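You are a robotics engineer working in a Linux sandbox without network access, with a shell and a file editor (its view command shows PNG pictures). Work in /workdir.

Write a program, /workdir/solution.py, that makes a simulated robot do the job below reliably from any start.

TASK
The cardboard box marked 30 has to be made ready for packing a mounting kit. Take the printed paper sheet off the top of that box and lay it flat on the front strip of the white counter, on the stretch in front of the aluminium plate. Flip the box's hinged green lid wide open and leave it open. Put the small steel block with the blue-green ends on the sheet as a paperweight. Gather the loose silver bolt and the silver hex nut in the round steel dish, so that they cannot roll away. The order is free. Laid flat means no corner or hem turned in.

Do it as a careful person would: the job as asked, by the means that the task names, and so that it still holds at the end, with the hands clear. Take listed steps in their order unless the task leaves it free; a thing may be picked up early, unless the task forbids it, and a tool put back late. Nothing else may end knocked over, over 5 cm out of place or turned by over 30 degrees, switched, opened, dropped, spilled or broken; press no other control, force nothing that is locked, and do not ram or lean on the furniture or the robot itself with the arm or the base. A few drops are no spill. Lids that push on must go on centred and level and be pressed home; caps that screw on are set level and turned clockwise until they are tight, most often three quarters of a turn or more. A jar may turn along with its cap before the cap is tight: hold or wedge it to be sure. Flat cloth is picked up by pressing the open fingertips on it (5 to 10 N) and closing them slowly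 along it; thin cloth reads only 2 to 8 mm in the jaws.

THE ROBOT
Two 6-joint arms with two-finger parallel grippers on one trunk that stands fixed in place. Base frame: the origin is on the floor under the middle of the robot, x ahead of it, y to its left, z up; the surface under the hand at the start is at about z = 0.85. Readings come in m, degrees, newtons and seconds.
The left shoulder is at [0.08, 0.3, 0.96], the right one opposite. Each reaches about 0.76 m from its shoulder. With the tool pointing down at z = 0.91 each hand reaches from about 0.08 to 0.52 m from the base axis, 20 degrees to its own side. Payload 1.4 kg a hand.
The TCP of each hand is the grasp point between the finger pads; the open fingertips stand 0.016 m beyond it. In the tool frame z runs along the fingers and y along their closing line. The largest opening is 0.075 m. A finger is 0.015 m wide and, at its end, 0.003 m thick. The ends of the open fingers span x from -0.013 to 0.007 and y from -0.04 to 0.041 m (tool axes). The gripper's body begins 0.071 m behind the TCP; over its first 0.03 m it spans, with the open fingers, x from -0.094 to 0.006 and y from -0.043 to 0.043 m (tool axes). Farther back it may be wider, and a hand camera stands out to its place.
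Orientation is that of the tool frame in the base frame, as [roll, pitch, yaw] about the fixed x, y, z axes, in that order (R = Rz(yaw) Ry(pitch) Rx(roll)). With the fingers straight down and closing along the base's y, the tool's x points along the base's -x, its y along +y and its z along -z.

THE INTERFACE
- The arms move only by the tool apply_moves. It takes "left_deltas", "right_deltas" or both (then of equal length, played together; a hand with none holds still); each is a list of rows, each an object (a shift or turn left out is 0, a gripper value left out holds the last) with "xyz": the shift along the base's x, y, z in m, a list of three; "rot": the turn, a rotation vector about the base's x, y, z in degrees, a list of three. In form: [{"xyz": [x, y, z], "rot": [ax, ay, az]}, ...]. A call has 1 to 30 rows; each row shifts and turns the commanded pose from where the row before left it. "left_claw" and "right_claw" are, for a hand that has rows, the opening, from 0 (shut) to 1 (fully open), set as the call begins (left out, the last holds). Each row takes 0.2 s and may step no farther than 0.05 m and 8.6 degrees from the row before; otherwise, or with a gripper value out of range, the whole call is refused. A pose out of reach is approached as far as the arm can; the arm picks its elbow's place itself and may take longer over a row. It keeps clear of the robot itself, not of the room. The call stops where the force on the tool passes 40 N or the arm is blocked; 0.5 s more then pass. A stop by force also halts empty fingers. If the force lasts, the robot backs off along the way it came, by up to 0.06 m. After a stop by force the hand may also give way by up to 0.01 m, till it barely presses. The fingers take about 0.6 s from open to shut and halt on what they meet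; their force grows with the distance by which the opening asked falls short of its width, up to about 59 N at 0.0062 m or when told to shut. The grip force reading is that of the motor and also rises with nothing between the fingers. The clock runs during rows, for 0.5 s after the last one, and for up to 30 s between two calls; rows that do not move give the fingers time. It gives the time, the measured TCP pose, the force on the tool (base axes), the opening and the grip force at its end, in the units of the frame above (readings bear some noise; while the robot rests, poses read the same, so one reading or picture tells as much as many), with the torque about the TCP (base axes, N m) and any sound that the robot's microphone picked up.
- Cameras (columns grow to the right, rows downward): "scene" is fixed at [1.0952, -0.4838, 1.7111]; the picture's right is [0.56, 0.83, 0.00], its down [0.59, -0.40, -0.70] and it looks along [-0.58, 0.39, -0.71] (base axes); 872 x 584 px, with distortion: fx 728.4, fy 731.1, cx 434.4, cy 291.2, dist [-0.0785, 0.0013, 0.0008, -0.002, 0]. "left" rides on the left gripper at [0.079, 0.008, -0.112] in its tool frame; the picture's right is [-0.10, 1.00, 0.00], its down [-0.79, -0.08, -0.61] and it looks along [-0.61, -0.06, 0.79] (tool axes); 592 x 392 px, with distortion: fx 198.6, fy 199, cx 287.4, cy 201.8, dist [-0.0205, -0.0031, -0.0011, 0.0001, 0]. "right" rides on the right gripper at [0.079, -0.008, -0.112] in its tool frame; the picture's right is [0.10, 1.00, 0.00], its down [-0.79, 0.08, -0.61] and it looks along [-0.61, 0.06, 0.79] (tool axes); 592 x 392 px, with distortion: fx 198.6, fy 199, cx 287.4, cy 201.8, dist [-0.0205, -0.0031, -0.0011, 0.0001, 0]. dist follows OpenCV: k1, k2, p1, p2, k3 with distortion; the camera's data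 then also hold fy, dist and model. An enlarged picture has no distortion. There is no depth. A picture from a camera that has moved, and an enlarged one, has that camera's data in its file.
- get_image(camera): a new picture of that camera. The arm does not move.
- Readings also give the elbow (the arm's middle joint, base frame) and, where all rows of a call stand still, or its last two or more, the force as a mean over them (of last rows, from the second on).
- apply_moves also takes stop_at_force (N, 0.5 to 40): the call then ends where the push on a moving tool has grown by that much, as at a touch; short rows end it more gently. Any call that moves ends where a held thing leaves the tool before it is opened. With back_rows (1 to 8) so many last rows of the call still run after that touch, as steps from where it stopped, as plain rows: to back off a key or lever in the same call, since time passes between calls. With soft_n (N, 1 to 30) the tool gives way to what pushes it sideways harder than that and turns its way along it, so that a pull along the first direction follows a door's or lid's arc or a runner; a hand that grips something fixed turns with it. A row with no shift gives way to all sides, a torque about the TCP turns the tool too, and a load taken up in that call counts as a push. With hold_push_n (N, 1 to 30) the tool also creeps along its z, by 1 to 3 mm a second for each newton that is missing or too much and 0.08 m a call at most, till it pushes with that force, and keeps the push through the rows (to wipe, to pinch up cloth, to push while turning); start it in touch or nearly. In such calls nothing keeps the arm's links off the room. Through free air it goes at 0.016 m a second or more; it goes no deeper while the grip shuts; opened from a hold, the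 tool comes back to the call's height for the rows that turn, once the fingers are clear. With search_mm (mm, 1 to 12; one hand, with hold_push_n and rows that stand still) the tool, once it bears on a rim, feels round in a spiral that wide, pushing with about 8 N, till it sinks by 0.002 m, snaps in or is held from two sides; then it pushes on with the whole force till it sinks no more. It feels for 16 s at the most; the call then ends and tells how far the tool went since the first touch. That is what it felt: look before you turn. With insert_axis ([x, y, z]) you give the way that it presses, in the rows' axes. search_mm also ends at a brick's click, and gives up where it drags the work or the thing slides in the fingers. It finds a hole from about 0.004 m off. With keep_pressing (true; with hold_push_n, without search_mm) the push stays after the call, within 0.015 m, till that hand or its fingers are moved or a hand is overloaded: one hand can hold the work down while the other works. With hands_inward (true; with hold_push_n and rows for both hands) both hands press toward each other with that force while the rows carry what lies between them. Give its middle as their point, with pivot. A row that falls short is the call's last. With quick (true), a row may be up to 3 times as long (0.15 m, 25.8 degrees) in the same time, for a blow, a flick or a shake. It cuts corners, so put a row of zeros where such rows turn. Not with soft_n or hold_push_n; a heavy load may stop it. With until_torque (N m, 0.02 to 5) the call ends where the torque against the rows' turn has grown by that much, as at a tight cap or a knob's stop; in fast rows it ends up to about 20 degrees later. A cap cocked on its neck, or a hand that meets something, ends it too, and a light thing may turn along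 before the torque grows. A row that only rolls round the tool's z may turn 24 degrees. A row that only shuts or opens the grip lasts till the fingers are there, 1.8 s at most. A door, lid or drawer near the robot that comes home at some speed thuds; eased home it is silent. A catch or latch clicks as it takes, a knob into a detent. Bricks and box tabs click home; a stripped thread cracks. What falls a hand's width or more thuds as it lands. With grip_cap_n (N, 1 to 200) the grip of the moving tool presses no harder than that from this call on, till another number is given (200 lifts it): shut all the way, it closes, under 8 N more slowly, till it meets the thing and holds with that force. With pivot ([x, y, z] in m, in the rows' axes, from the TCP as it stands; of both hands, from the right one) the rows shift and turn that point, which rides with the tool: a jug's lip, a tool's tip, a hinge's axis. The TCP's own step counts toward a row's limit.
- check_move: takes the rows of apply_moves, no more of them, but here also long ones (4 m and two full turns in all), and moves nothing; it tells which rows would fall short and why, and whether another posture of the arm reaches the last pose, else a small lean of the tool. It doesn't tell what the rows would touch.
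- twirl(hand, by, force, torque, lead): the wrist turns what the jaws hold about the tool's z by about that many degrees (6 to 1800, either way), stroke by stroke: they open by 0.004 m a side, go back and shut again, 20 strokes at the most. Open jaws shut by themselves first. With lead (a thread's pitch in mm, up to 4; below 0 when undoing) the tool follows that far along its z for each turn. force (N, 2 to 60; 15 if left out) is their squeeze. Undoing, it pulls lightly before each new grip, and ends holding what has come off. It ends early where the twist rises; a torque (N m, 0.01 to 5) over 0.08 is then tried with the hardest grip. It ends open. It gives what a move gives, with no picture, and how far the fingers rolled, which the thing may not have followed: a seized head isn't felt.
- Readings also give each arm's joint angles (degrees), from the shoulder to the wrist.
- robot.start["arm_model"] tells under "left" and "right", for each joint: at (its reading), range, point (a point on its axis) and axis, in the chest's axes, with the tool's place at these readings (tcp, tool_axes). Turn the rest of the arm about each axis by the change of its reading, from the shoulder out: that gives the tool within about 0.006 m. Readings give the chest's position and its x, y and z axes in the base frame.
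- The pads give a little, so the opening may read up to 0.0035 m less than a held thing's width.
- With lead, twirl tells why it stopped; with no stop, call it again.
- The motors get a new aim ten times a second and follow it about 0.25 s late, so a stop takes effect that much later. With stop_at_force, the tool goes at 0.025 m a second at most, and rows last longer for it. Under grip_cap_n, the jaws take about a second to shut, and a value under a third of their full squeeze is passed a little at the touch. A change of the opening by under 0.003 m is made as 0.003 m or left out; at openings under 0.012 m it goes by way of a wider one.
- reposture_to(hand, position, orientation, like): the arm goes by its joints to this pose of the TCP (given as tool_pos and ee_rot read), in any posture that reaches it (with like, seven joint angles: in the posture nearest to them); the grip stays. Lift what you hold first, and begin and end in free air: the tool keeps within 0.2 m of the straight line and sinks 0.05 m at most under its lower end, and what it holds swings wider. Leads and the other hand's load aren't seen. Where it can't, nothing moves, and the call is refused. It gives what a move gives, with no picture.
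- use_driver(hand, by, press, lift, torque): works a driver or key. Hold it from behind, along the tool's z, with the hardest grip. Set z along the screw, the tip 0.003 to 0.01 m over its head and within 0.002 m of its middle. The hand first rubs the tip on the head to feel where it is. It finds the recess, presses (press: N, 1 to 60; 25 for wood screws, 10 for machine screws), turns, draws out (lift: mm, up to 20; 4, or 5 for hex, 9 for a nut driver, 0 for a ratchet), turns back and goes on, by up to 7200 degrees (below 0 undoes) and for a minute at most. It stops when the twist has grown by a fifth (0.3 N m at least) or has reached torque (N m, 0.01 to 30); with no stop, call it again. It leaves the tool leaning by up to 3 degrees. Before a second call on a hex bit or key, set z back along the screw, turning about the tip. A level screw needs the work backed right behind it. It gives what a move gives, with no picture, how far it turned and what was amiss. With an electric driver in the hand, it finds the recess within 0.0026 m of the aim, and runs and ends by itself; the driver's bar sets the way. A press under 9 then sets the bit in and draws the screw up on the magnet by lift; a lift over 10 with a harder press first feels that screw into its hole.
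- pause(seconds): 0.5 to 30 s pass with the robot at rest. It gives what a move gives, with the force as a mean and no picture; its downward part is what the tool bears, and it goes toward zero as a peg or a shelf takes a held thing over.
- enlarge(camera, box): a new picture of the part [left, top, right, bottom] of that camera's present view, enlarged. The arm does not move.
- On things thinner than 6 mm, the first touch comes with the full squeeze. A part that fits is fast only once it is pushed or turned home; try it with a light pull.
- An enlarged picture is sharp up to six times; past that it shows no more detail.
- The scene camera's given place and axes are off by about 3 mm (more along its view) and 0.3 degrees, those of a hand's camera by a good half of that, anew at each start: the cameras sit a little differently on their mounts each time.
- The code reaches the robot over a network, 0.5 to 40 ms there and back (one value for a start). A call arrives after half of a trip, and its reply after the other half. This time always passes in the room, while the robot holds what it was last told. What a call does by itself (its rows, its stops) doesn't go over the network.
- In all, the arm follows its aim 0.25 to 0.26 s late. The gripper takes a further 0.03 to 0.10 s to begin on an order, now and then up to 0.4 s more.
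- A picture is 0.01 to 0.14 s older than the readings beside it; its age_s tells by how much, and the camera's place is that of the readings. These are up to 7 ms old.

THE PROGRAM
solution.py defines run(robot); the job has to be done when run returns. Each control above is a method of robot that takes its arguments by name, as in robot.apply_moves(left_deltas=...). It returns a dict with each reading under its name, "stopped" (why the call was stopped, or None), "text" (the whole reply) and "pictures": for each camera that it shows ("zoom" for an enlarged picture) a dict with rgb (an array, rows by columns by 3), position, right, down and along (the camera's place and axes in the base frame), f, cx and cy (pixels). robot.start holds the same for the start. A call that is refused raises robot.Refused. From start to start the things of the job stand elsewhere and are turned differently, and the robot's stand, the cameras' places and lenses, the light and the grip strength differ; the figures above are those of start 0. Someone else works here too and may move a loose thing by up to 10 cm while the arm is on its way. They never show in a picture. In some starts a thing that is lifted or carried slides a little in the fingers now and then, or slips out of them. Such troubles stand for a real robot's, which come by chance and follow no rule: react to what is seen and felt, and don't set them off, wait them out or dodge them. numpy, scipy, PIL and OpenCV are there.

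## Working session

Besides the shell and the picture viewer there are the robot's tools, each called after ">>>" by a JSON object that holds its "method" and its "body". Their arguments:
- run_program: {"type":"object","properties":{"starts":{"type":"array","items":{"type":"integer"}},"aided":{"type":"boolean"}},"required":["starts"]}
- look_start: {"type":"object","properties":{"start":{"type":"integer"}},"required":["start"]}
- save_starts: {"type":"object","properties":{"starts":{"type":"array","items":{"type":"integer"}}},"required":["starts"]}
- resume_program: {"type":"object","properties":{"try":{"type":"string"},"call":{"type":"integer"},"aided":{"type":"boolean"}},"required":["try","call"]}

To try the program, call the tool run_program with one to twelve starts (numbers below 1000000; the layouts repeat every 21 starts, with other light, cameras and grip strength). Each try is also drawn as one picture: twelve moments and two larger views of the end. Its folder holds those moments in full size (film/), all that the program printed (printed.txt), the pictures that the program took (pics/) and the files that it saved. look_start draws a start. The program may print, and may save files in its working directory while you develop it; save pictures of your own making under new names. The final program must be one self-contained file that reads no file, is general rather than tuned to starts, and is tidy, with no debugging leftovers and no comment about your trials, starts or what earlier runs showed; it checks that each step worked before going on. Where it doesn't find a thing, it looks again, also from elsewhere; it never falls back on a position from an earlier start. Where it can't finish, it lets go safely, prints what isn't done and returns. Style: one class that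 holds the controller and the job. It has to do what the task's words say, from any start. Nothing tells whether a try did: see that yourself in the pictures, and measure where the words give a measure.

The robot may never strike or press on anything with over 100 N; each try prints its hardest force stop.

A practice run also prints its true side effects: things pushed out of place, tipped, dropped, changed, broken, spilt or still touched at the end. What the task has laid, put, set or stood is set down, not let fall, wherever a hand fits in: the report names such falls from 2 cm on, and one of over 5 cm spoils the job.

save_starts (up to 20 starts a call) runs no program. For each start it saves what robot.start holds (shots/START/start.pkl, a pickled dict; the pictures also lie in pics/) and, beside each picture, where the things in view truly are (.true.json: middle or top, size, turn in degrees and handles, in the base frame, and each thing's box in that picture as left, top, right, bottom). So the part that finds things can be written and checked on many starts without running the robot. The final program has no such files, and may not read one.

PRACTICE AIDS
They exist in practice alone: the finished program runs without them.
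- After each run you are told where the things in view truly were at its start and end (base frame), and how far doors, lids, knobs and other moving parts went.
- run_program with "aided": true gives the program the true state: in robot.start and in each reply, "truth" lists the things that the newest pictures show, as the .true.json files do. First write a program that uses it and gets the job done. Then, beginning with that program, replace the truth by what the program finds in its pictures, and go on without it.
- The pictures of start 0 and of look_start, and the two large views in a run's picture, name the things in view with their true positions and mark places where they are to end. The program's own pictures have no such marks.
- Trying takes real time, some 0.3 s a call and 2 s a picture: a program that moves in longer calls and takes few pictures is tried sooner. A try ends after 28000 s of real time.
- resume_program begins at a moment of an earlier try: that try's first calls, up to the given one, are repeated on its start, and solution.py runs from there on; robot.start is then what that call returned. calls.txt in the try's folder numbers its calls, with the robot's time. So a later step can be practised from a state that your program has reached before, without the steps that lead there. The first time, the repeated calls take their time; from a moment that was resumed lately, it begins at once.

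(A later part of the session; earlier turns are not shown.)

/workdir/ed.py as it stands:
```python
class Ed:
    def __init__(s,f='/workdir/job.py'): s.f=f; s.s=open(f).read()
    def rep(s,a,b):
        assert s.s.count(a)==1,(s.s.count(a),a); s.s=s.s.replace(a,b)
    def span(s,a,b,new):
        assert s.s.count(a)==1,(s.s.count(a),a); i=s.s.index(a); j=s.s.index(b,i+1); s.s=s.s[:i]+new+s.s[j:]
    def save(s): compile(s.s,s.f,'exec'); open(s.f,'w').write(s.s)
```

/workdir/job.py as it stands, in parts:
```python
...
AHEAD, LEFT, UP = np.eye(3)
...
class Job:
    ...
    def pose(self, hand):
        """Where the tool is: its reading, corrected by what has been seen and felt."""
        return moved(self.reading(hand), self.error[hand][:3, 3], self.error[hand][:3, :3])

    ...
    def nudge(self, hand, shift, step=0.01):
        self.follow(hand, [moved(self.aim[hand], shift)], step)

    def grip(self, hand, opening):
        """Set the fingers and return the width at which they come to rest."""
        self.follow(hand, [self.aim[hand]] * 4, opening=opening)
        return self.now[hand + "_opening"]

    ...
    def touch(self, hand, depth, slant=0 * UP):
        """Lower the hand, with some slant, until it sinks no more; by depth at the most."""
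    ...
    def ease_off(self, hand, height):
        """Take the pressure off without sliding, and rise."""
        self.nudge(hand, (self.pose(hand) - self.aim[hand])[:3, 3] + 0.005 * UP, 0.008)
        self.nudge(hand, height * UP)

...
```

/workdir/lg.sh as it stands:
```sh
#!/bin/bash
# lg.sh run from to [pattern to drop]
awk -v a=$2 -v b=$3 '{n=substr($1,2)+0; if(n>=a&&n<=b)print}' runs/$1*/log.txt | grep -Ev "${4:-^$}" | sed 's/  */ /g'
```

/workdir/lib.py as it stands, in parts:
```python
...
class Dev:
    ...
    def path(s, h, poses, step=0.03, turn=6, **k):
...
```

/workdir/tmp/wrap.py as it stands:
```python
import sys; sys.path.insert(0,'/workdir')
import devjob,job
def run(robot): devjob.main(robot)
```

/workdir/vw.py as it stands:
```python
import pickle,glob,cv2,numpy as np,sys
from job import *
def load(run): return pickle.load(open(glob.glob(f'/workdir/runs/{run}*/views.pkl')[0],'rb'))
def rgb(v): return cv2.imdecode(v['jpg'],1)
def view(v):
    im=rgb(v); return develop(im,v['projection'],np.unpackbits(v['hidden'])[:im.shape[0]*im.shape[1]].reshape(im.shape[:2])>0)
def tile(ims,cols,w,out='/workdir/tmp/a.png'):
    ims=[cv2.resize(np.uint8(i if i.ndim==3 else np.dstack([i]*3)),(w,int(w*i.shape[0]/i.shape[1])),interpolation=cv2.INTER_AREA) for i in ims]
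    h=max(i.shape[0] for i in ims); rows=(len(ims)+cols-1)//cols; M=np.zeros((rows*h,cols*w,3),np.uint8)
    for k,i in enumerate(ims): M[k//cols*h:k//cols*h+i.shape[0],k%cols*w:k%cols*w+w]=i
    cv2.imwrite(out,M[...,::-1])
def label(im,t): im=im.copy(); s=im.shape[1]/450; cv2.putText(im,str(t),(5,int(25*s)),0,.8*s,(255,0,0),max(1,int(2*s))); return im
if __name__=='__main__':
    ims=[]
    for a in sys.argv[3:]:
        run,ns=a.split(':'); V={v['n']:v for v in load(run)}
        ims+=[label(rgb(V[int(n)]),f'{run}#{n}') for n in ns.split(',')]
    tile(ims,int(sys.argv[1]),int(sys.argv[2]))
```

```bash
cd /workdir && ./lg.sh 042_start102 0 70 | cut -c1-150; python3 - <<'EOF'
import sys; sys.path.insert(0,'/workdir')
from vw import *
V=load('042_start102'); V=[v for v in V if v['camera']=='left']
print([v['n'] for v in V])
sel=[v for v in V if v['n']>=26][:20]
tile([label(rgb(v),v['n']) for v in sel],5,320)
EOF
```

```text
#1 glimpse scene sheet 0.11 0.90 [479 73 851] -0; 0.49 [453 41 918] 0 | true ('[475 62 850]', None)
#2 glimpse scene block 0.03 0.75 [408 222 850] 160 | true ('[404 212 859]', -23.0)
#2 grasp block left [405 223 867] tilt 15 lean 0 yaw 160 cost 15
#3 follow l aim [405 223 937] at 399.5 223.4 936.4 rot [-0.5 0.9 0.8] op 74.9 F [-3 1 -1]
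#4 block ('[404 212 859]', -23.0) 
#5 follow l aim [405 223 906] at 404.1 222.0 909.0 rot [-0.7 0. 0.8] op 74.9 F [0 0 2]
#6 block ('[404 212 859]', -23.0) 
#7 glimpse left block 0.04 0.76 [407 207 850] 160 | true ('[404 212 859]', -23.0)
#8 follow l aim [404 208 906] at 401.2 209.2 906.2 rot [-0.5 0.5 0.2] op 74.9 F [-5 2 -2]
#9 block ('[404 212 859]', -23.0) 
#10 glimpse left block 0.04 0.77 [407 206 850] 160 | true ('[404 212 859]', -23.0)
#11 follow l aim [404 207 875] at 404.1 206.6 880.2 rot [-0.7 -0.1 0.2] op 74.9 F [-1 0 2]
#12 block ('[404 212 859]', -23.0) 
#13 follow l aim [404 207 871] at 404.7 205.3 875.4 rot [-0.7 -0.1 0.2] op 74.9 F [1 2 1]
#14 block ('[404 212 859]', -23.0) 
#15 follow l aim [404 207 867] at 404.4 205.3 871.5 rot [-0.8 -0. 0.2] op 74.9 F [0 0 1]
#16 block ('[404 212 859]', -23.0) 
#17 follow l aim [404 207 863] at 404.6 205.5 867.8 rot [-0.8 -0. 0.3] op 74.9 F [0 1 2]
#18 block ('[404 212 859]', -23.0) 
#19 follow l aim [404 207 859] at 404.4 205.9 867.0 rot [-0.8 -0.1 0.3] op 74.9 F [-2 1 5]
#20 block ('[404 212 859]', -23.0) 
#21 follow l aim [404 207 855] at 404.5 205.2 866.6 rot [-0.8 -0.1 0.2] op 74.9 F [0 1 7]
#22 block ('[404 212 859]', -23.0) 
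#23 glimpse left block 0.03 0.71 [407 206 850] 160 | true ('[404 212 859]', -23.0)
#24 follow l aim [404 207 855] at 404.9 205.2 866.7 rot [-0.8 -0.2 0.1] op 57.2 F [-1 1 7]
#25 block ('[404 212 859]', -23.0) 
#26 follow l aim [405 205 872] at 401.3 206.2 868.1 rot [0.1 0.9 0.1] op 56.9 F [-1 -1 -2]
#27 block ('[404 212 859]', -23.0) 
#28 follow l aim [408 204 875] at 406.0 204.4 873.5 rot [-0.1 0.3 0.2] op 56.9 F [-3 2 -2]
#29 block ('[404 212 859]', -23.0) 
#30 follow l aim [407 205 874] at 405.7 204.6 873.6 rot [-0. 0.4 0.3] op 56.9 F [ 0 1 -2]
#31 block ('[404 212 859]', -23.0) 
#32 follow l aim [407 205 874] at 405.8 204.5 873.6 rot [-0.2 0.5 0.4] op 46.1 F [ 0 -1 0]
#33 block ('[402 208 859]', -23.0) 
#34 follow l aim [407 205 914] at 401.7 205.9 905.0 rot [0.1 1.8 0.4] op 46.1 F [-1 0 -4]
#35 block ('[398 209 891]', -23.0) 
#36 follow l aim [477 75 902] at 472.9 75.7 902.3 rot [-0.4 0.7 0.6] op 46.1 F [-6 3 -3]
#37 block ('[471 81 887]', -35.0) 
#38 follow l aim [477 75 894] at 475.2 74.4 897.8 rot [-0.6 0.4 0.6] op 46.1 F [2 0 1]
#39 block ('[473 80 882]', -35.0) 
#40 follow l aim [478 76 888] at 476.2 74.8 892.1 rot [-0.5 0.4 0.7] op 46.1 F [1 0 0]
#41 block ('[474 80 876]', -35.0) 
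#42 follow l aim [478 76 883] at 476.0 75.1 887.2 rot [-0.5 0.5 0.7] op 46.1 F [0 0 1]
#43 block ('[473 80 872]', -35.0) 
#44 follow l aim [478 76 879] at 475.3 75.7 882.1 rot [-0.5 0.5 0.7] op 46.1 F [1 0 1]
#45 block ('[473 80 866]', -35.0) 
#46 follow l aim [478 76 875] at 475.7 74.7 879.4 rot [-0.5 0.4 0.7] op 46.1 F [0 0 1]
#47 block ('[473 80 864]', -35.0) 
#48 follow l aim [478 76 871] at 476.2 74.5 875.2 rot [-0.6 0.4 0.6] op 46.1 F [0 1 1]
#49 block ('[474 80 860]', -35.0) 
#50 follow l aim [478 76 867] at 476.5 74.4 874.8 rot [-0.6 0.3 0.6] op 46.1 F [ 2 -1 5]
#51 block ('[474 79 860]', -35.0) 
#52 follow l aim [478 76 863] at 476.4 74.2 874.5 rot [-0.6 0.3 0.6] op 46.1 F [ 4 -2 6]
#53 block ('[474 79 859]', -35.0) 
#54 follow l aim [478 76 863] at 476.1 74.6 875.5 rot [-0.6 0.4 0.7] op 58.3 F [-2 1 0]
#55 block ('[474 80 860]', -35.0) 
#56 follow l aim [478 76 913] at 476.2 75.3 911.7 rot [-0.2 0.9 0.5] op 58.3 F [-10 6 -3]
#57 block ('[474 80 860]', -35.0) 
#58 follow l aim [478 76 943] at 477.0 75.9 945.7 rot [-0.5 0.2 0.5] op 58.3 F [-8 3 -2]
#59 block ('[474 80 860]', -35.0) 
#60 follow l aim [478 76 973] at 477.3 74.9 975.7 rot [-0.5 0.2 0.4] op 58.3 F [-9 5 -4]
#61 block ('[474 80 860]', -35.0) 
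#62 follow l aim [270 360 1030] at 268.9 358.2 1030.8 rot [-0.7 0.4 -0.3] op 58.3 F [3 0 2]
#63 block ('[474 80 860]', -35.0) 
#64 glimpse scene sheet 0.11 0.64 [479 73 851] -0; 0.39 [453 42 918] 1 | true ('[475 62 850]', None)
#65 glimpse scene block 0.03 0.56 [476 87 855] 148 | true ('[474 80 860]', -35.0)
[4, 6, 7, 9, 10, 12, 14, 16, 18, 20, 22, 23, 25, 27, 29, 31, 33, 35, 37, 39, 41, 43, 45, 47, 49, 51, 53, 55, 57, 59, 61, 63]
```

View /workdir/tmp/a.png

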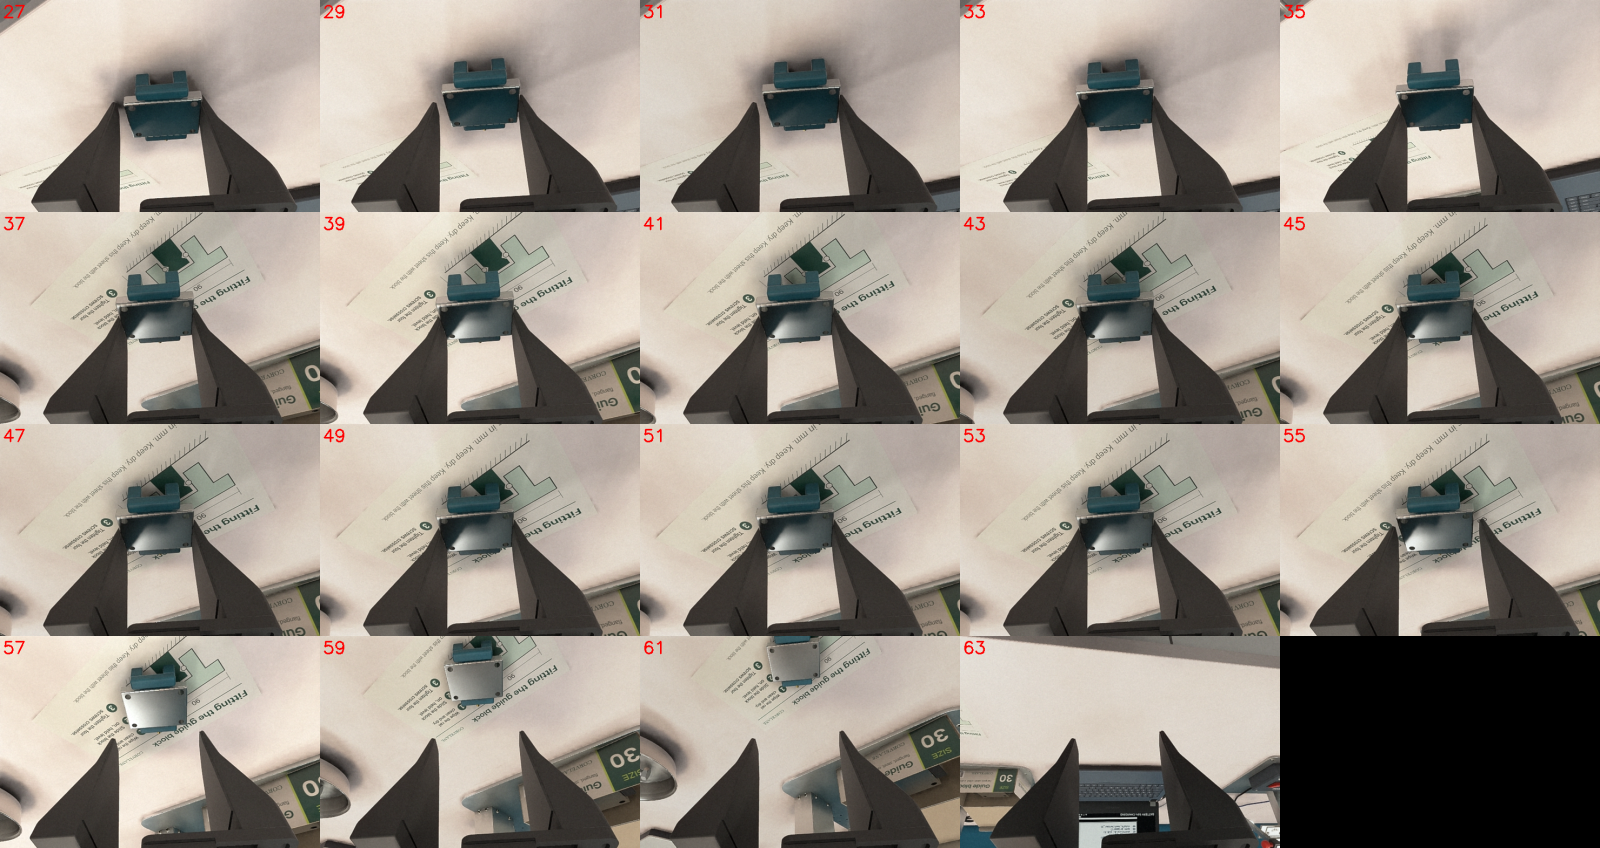

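```bash
cd /workdir && cat > solution.py <<'EOF'
import cv2
def run(robot):
    def snap(n):
        r=robot.get_image(camera='left'); cv2.imwrite(f'/workdir/tmp/snap{n}.png',r['pictures']['left']['rgb'][...,::-1])
        print(n,[(t['centre'],t.get('yaw')) for t in r['truth'] if 'sample' in t['name']], r['left_tool_pos'])
    snap(0)
    robot.apply_moves(left_deltas=[{}]*4,left_claw=58.1/75); snap(1)
    for k in range(2,6):
        robot.apply_moves(left_deltas=[{'xyz':[0,0,.01]}]); snap(k)
EOF
```

```text
(no output)
```

>>> {"method": "resume_program", "body": {"try": "041_start102", "call": 217, "aided": true}}

```text
start 102: the program crashed; ended at 269 s after 1 calls; force stops 0; side effects: sample small is still touched; picture: runs/043_start102/film.png
truly, at the start (base frame, m): printed paper sheet middle [0.695, 0.095, 0.918], its own corners [[0.641, 0.178, 0.918], [0.642, 0.013, 0.92], [0.749, 0.013, 0.918], [0.748, 0.178, 0.919]], 100% lying open; counter front strip top [0.455, 0.12, 0.85], turned -90.0 degrees; white cardboard box lid middle [0.691, 0.095, 0.916], turned to -0.0 degrees (shut 0.0, open 165.0); small sample block middle [0.404, 0.212, 0.859], turned -23.0 degrees; bolt middle [0.576, -0.224, 0.859], turned -163.0 degrees; nut middle [0.511, -0.035, 0.854], turned -155.0 degrees; steel parts dish middle [0.425, -0.202, 0.871], turned 119.0 degrees; dark laptop down key middle [0.72, 0.306, 0.868], slid to -0.0 (shut 0.0, open 0.002); dark laptop up key middle [0.72, 0.324, 0.868], slid to -0.0 (shut 0.0, open 0.002); dark laptop right key middle [0.721, 0.288, 0.868], slid to -0.0 (shut 0.0, open 0.002); dark laptop left key middle [0.719, 0.342, 0.868], slid to -0.0 (shut 0.0, open 0.002); dark laptop ctrl key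 middle [0.718, 0.36, 0.868], slid to -0.0 (shut 0.0, open 0.002); dark laptop alt key middle [0.718, 0.377, 0.868], slid to -0.0 (shut 0.0, open 0.002); dark laptop shift key middle [0.738, 0.322, 0.868], slid to -0.0 (shut 0.0, open 0.002); dark laptop end key middle [0.74, 0.289, 0.868], slid to -0.0 (shut 0.0, open 0.002); dark laptop slash key middle [0.737, 0.356, 0.868], slid to -0.0 (shut 0.0, open 0.002)
truly, at the end (base frame, m): printed paper sheet middle [0.475, 0.062, 0.85], its own corners [[0.422, 0.145, 0.85], [0.421, -0.02, 0.852], [0.528, -0.021, 0.85], [0.529, 0.144, 0.851]], 100% lying open; counter front strip top [0.455, 0.12, 0.85], turned -90.0 degrees; white cardboard box lid middle [0.823, 0.1, 0.935], turned to 165.0 degrees (shut 0.0, open 165.0); small sample block middle [0.479, 0.077, 0.86], turned -36.0 degrees; bolt middle [0.433, -0.214, 0.873], turned -154.0 degrees; parts dish top [0.425, -0.202, 0.864], turned 119.0 degrees; nut middle [0.425, -0.176, 0.868], turned -163.0 degrees; white cardboard box middle [0.71, 0.093, 0.886], turned -87.0 degrees; large guide block middle [0.71, 0.093, 0.876], turned -85.0 degrees; steel parts dish middle [0.425, -0.202, 0.871], turned 119.0 degrees; dark laptop right key middle [0.721, 0.288, 0.868], slid to -0.0 (shut 0.0, open 0.002); dark laptop down key middle [0.72, 0.306, 0.868], slid to -0.0 (shut 0.0, open 0.002); dark laptop end key middle [0.74, 0.289, 0.868], slid to -0.0 (shut 0.0, open 0.002); dark laptop up key middle [0.72, 0.324, 0.868], slid to -0.0 (shut 0.0, open 0.002); dark laptop pgdn key middle [0.758, 0.289, 0.868], slid to -0.0 (shut 0.0, open 0.002); dark laptop shift key middle [0.738, 0.322, 0.868], slid to -0.0 (shut 0.0, open 0.002)
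truly, parts that move: white cardboard box lid turns from 0 (shut) to 165 (open) degrees: -0 at the start, -0 to 165 on the way, 165 at the end; dark laptop down key slides from 0 (shut) to 2 (open) mm: -0 at the start, -0 to -0 on the way, -0 at the end; dark laptop up key slides from 0 (shut) to 2 (open) mm: -0 at the start, -0 to -0 on the way, -0 at the end; dark laptop right key slides from 0 (shut) to 2 (open) mm: -0 at the start, -0 to -0 on the way, -0 at the end; dark laptop left key slides from 0 (shut) to 2 (open) mm: -0 at the start, -0 to -0 on the way, -0 at the end; dark laptop ctrl key slides from 0 (shut) to 2 (open) mm: -0 at the start, -0 to -0 on the way, -0 at the end; dark laptop alt key slides from 0 (shut) to 2 (open) mm: -0 at the start, -0 to -0 on the way, -0 at the end; dark laptop shift key slides from 0 (shut) to 2 (open) mm: -0 at the start, -0 to -0 on the way, -0 at the end
Traceback (most recent call last):
  File "solution.py", line 6, in run
    snap(0)
    ~~~~^^^
  File "solution.py", line 5, in snap
    print(n,[(t['centre'],t.get('yaw')) for t in r['truth'] if 'sample' in t['name']], r['left_tool_pos'])
                                                                                       ~^^^^^^^^^^^^^^^^^
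KeyError: 'left_tool_pos'
```

```bash
cd /workdir && cat > solution.py <<'EOF'
import cv2
def run(robot):
    def snap(n,rep):
        r=robot.get_image(camera='left'); cv2.imwrite(f'/workdir/tmp/snap{n}.png',r['pictures']['left']['rgb'][...,::-1])
        print(n,[(t['centre'],t.get('yaw')) for t in r['truth'] if 'sample' in t['name']], rep['left_tool_pos'],rep['left_opening'],rep['text'][-120:].replace('\n',' '))
    snap(0,robot.start)
    op=robot.start['left_opening']+.012
    snap(1,robot.apply_moves(left_deltas=[{'xyz':[0,0,0],'rot':[0,0,0]}]*4,left_claw=op/.075))
    snap(2,robot.apply_moves(left_deltas=[{'xyz':[0,0,.05/6]}]*6,left_claw=op/.075))
    snap(3,robot.apply_moves(left_deltas=[{'xyz':[0,0,.015]}]*2,left_claw=op/.075))
    snap(4,robot.apply_moves(left_deltas=[{'xyz':[0,0,.015]}]*2,left_claw=op/.075))
EOF
```

```text
(no output)
```

>>> {"method": "resume_program", "body": {"try": "041_start102", "call": 217, "aided": true}}

```text
start 102: the program ran to its end; ended at 275 s after 9 calls; force stops 0; side effects: sample small tipped; picture: runs/044_start102/film.png
truly, at the start (base frame, m): printed paper sheet middle [0.695, 0.095, 0.918], its own corners [[0.641, 0.178, 0.918], [0.642, 0.013, 0.92], [0.749, 0.013, 0.918], [0.748, 0.178, 0.919]], 100% lying open; counter front strip top [0.455, 0.12, 0.85], turned -90.0 degrees; white cardboard box lid middle [0.691, 0.095, 0.916], turned to -0.0 degrees (shut 0.0, open 165.0); small sample block middle [0.404, 0.212, 0.859], turned -23.0 degrees; bolt middle [0.576, -0.224, 0.859], turned -163.0 degrees; nut middle [0.511, -0.035, 0.854], turned -155.0 degrees; steel parts dish middle [0.425, -0.202, 0.871], turned 119.0 degrees; dark laptop down key middle [0.72, 0.306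, 0.868], slid to -0.0 (shut 0.0, open 0.002); dark laptop up key middle [0.72, 0.324, 0.868], slid to -0.0 (shut 0.0, open 0.002); dark laptop right key middle [0.721, 0.288, 0.868], slid to -0.0 (shut 0.0, open 0.002); dark laptop left key middle [0.719, 0.342, 0.868], slid to -0.0 (shut 0.0, open 0.002); dark laptop ctrl key middle [0.718, 0.36, 0.868], slid to -0.0 (shut 0.0, open 0.002); dark laptop alt key middle [0.718, 0.377, 0.868], slid to -0.0 (shut 0.0, open 0.002); dark laptop shift key middle [0.738, 0.322, 0.868], slid to -0.0 (shut 0.0, open 0.002); dark laptop end key middle [0.74, 0.289, 0.868], slid to -0.0 (shut 0.0, open 0.002); dark laptop slash key middle [0.737, 0.356, 0.868], slid to -0.0 (shut 0.0, open 0.002)
truly, at the end (base frame, m): printed paper sheet middle [0.474, 0.063, 0.85], its own corners [[0.421, 0.146, 0.85], [0.42, -0.019, 0.852], [0.527, -0.02, 0.85], [0.528, 0.145, 0.851]], 100% lying open; counter front strip top [0.455, 0.12, 0.85], turned -90.0 degrees; white cardboard box lid middle [0.823, 0.1, 0.935], turned to 165.0 degrees (shut 0.0, open 165.0); small sample block middle [0.482, 0.072, 0.86], turned 142.0 degrees; bolt middle [0.433, -0.214, 0.873], turned -154.0 degrees; parts dish top [0.425, -0.202, 0.864], turned 119.0 degrees; nut middle [0.425, -0.176, 0.868], turned -163.0 degrees; large guide block middle [0.71, 0.093, 0.876], turned -85.0 degrees; white cardboard box middle [0.71, 0.093, 0.886], turned -87.0 degrees; steel parts dish middle [0.425, -0.202, 0.871], turned 119.0 degrees; suction tool middle [0.72, -0.142, 1.026], turned 87.0 degrees; dark laptop right key middle [0.721, 0.288, 0.868], slid to -0.0 (shut 0.0, open 0.002); dark laptop down key middle [0.72, 0.306, 0.868], slid to -0.0 (shut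 0.0, open 0.002); dark laptop end key middle [0.74, 0.289, 0.868], slid to -0.0 (shut 0.0, open 0.002); dark laptop up key middle [0.72, 0.324, 0.868], slid to -0.0 (shut 0.0, open 0.002); dark laptop pgdn key middle [0.758, 0.289, 0.868], slid to -0.0 (shut 0.0, open 0.002)
truly, parts that move: white cardboard box lid turns from 0 (shut) to 165 (open) degrees: -0 at the start, -0 to 165 on the way, 165 at the end; dark laptop down key slides from 0 (shut) to 2 (open) mm: -0 at the start, -0 to -0 on the way, -0 at the end; dark laptop up key slides from 0 (shut) to 2 (open) mm: -0 at the start, -0 to -0 on the way, -0 at the end; dark laptop right key slides from 0 (shut) to 2 (open) mm: -0 at the start, -0 to -0 on the way, -0 at the end; dark laptop left key slides from 0 (shut) to 2 (open) mm: -0 at the start, -0 to -0 on the way, -0 at the end; dark laptop ctrl key slides from 0 (shut) to 2 (open) mm: -0 at the start, -0 to -0 on the way, -0 at the end; dark laptop alt key slides from 0 (shut) to 2 (open) mm: -0 at the start, -0 to -0 on the way, -0 at the end; dark laptop shift key slides from 0 (shut) to 2 (open) mm: -0 at the start, -0 to -0 on the way, -0 at the end
0 [([0.479, 0.077, 0.86], -36.0)] [0.4793, 0.0731, 0.8746] 0.0461 , -120.0] chest position: [-0.0001, 0.0001, 0.96] chest axes: [[1.0, 0.0, 0.0001], [0.0, 1.0, 0.0], [-0.0001, 0.0, 1.0]]
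1 [([0.482, 0.072, 0.86], 142.0)] [0.479, 0.0729, 0.8728] 0.0583  of: [110.0, -120.0] chest position: [0.0, 0.0001, 0.96] chest axes: [[1.0, 0.0, 0.0], [0.0, 1.0, 0.0], [0.0, 0.0, 1.0]]
2 [([0.482, 0.072, 0.86], 142.0)] [0.476, 0.0748, 0.909] 0.0583  of: [110.0, -120.0] chest position: [0.0, 0.0001, 0.96] chest axes: [[1.0, 0.0, 0.0], [0.0, 1.0, 0.0], [0.0, 0.0, 1.0]]
3 [([0.482, 0.072, 0.86], 142.0)] [0.4771, 0.0748, 0.9435] 0.0583  of: [110.0, -120.0] chest position: [0.0, 0.0001, 0.96] chest axes: [[1.0, 0.0, 0.0], [0.0, 1.0, 0.0], [0.0, 0.0, 1.0]]
4 [([0.482, 0.072, 0.86], 142.0)] [0.4777, 0.074, 0.9757] 0.0583  of: [110.0, -120.0] chest position: [0.0, 0.0001, 0.96] chest axes: [[1.0, 0.0, 0.0], [0.0, 1.0, 0.0], [0.0, 0.0, 1.0]]
```

```bash
cd /workdir && python3 - <<'EOF'
from vw import *
tile([cv2.imread(f'/workdir/tmp/snap{n}.png')[100:330,130:470,::-1] for n in range(3)],3,520)
EOF
cat > solution.py <<'EOF'
import cv2
def run(robot):
    def snap(n,rep):
        r=robot.get_image(camera='left'); cv2.imwrite(f'/workdir/tmp/snap{n}.png',r['pictures']['left']['rgb'][...,::-1])
        print(n,[(t['centre'],t.get('yaw')) for t in r['truth'] if 'sample' in t['name']], rep['left_tool_pos'],rep['left_opening'],rep['left_contact_force'])
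    snap(0,robot.start)
    op=robot.start['left_opening']+.012
    snap(1,robot.apply_moves(left_deltas=[{'xyz':[0,0,.006]}]*2,left_claw=0))
    snap(2,robot.apply_moves(left_deltas=[{'xyz':[0,0,0],'rot':[0,0,0]}]*4,left_claw=op/.075))
    snap(3,robot.apply_moves(left_deltas=[{'xyz':[0,0,.05/6]}]*6,left_claw=op/.075))
EOF
```

```text
(no output)
```

View /workdir/tmp/a.png

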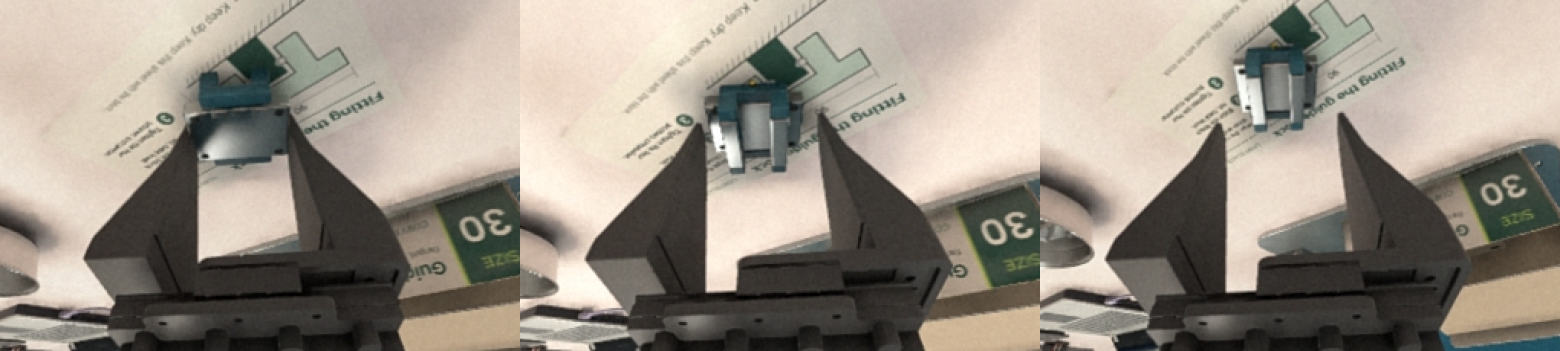

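>>> {"method": "resume_program", "body": {"try": "041_start102", "call": 217, "aided": true}}

```text
start 102: the program ran to its end; ended at 274 s after 7 calls; force stops 0; side effects: none; picture: runs/045_start102/film.png
truly, at the start (base frame, m): printed paper sheet middle [0.695, 0.095, 0.918], its own corners [[0.641, 0.178, 0.918], [0.642, 0.013, 0.92], [0.749, 0.013, 0.918], [0.748, 0.178, 0.919]], 100% lying open; counter front strip top [0.455, 0.12, 0.85], turned -90.0 degrees; white cardboard box lid middle [0.691, 0.095, 0.916], turned to -0.0 degrees (shut 0.0, open 165.0); small sample block middle [0.404, 0.212, 0.859], turned -23.0 degrees; bolt middle [0.576, -0.224, 0.859], turned -163.0 degrees; nut middle [0.511, -0.035, 0.854], turned -155.0 degrees; steel parts dish middle [0.425, -0.202, 0.871], turned 119.0 degrees; dark laptop down key middle [0.72, 0.306, 0.868], slid to -0.0 (shut 0.0, open 0.002); dark laptop up key middle [0.72, 0.324, 0.868], slid to -0.0 (shut 0.0, open 0.002); dark laptop right key middle [0.721, 0.288, 0.868], slid to -0.0 (shut 0.0, open 0.002); dark laptop left key middle [0.719, 0.342, 0.868], slid to -0.0 (shut 0.0, open 0.002); dark laptop ctrl key middle [0.718, 0.36, 0.868], slid to -0.0 (shut 0.0, open 0.002); dark laptop alt key middle [0.718, 0.377, 0.868], slid to -0.0 (shut 0.0, open 0.002); dark laptop shift key middle [0.738, 0.322, 0.868], slid to -0.0 (shut 0.0, open 0.002); dark laptop end key middle [0.74, 0.289, 0.868], slid to -0.0 (shut 0.0, open 0.002); dark laptop slash key middle [0.737, 0.356, 0.868], slid to -0.0 (shut 0.0, open 0.002)
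truly, at the end (base frame, m): printed paper sheet middle [0.475, 0.062, 0.85], its own corners [[0.422, 0.146, 0.85], [0.42, -0.019, 0.852], [0.527, -0.021, 0.85], [0.529, 0.144, 0.851]], 100% lying open; counter front strip top [0.455, 0.12, 0.85], turned -90.0 degrees; white cardboard box lid middle [0.823, 0.1, 0.935], turned to 165.0 degrees (shut 0.0, open 165.0); small sample block middle [0.478, 0.077, 0.86], turned -36.0 degrees; bolt middle [0.433, -0.214, 0.873], turned -154.0 degrees; parts dish top [0.425, -0.202, 0.864], turned 119.0 degrees; nut middle [0.425, -0.176, 0.868], turned -163.0 degrees; large guide block middle [0.71, 0.093, 0.876], turned -85.0 degrees; white cardboard box middle [0.71, 0.093, 0.886], turned -87.0 degrees; steel parts dish middle [0.425, -0.202, 0.871], turned 119.0 degrees; dark laptop right key middle [0.721, 0.288, 0.868], slid to -0.0 (shut 0.0, open 0.002); dark laptop down key middle [0.72, 0.306, 0.868], slid to -0.0 (shut 0.0, open 0.002); dark laptop end key middle [0.74, 0.289, 0.868], slid to -0.0 (shut 0.0, open 0.002); suction tool middle [0.72, -0.142, 1.026], turned 87.0 degrees; dark laptop up key middle [0.72, 0.324, 0.868], slid to -0.0 (shut 0.0, open 0.002); dark laptop pgdn key middle [0.758, 0.289, 0.868], slid to -0.0 (shut 0.0, open 0.002)
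truly, parts that move: white cardboard box lid turns from 0 (shut) to 165 (open) degrees: -0 at the start, -0 to 165 on the way, 165 at the end; dark laptop down key slides from 0 (shut) to 2 (open) mm: -0 at the start, -0 to -0 on the way, -0 at the end; dark laptop up key slides from 0 (shut) to 2 (open) mm: -0 at the start, -0 to -0 on the way, -0 at the end; dark laptop right key slides from 0 (shut) to 2 (open) mm: -0 at the start, -0 to -0 on the way, -0 at the end; dark laptop left key slides from 0 (shut) to 2 (open) mm: -0 at the start, -0 to -0 on the way, -0 at the end; dark laptop ctrl key slides from 0 (shut) to 2 (open) mm: -0 at the start, -0 to -0 on the way, -0 at the end; dark laptop alt key slides from 0 (shut) to 2 (open) mm: -0 at the start, -0 to -0 on the way, -0 at the end; dark laptop shift key slides from 0 (shut) to 2 (open) mm: -0 at the start, -0 to -0 on the way, -0 at the end
0 [([0.479, 0.077, 0.86], -36.0)] [0.4793, 0.0731, 0.8746] 0.0461 [5.9, -3.2, 5.6]
1 [([0.477, 0.077, 0.86], -36.0)] [0.4777, 0.0731, 0.8754] 0.0461 [0.7, -0.5, -0.1]
2 [([0.478, 0.077, 0.86], -36.0)] [0.4777, 0.0735, 0.8752] 0.0583 [-3.4, 1.7, -1.0]
3 [([0.478, 0.077, 0.86], -36.0)] [0.475, 0.0766, 0.9189] 0.0583 [1.5, -2.0, -0.4]
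```

```bash
cd /workdir && cat > tmp/e1.py <<'EOF'
from ed import Ed
e=Ed()
e.rep('''            heights.append(self.pose(hand)[2, 3])

''','''            heights.append(self.pose(hand)[2, 3])

    def relax(self, hand, rise=0.0):
        """Take the pressure off the hand without sliding it."""
        self.nudge(hand, (self.pose(hand) - self.aim[hand])[:3, 3] + rise * UP, 0.008)

''')
e.rep('''                    self.touch(hand, 0.2)
''','''                    self.touch(hand, 0.2)
                    self.relax(hand)
''')
e.rep('''        self.grip(hand, self.now[hand + "_opening"] + 0.012)
''','''        # A part that is let go under pressure may jump and turn over.
        self.relax(hand)
        self.grip(hand, self.now[hand + "_opening"] + 0.012)
''')
e.rep('''    def ease_off(self, hand, height):
        """Take the pressure off without sliding, and rise."""
        self.nudge(hand, (self.pose(hand) - self.aim[hand])[:3, 3] + 0.005 * UP, 0.008)
        self.nudge(hand, height * UP)

''','')
e.rep('''        self.ease_off(hand, 0.022)
''','''        self.relax(hand, 0.005)
        self.nudge(hand, 0.022 * UP)
''')
e.rep('''        self.ease_off(hand, 0.04)
''','''        self.relax(hand, 0.005)
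        self.nudge(hand, 0.04 * UP)
''')
e.save()
EOF
PYTHONPATH=. python3 tmp/e1.py && python3 -c "import job" && cp tmp/wrap.py solution.py
```

```text
(no output)
```

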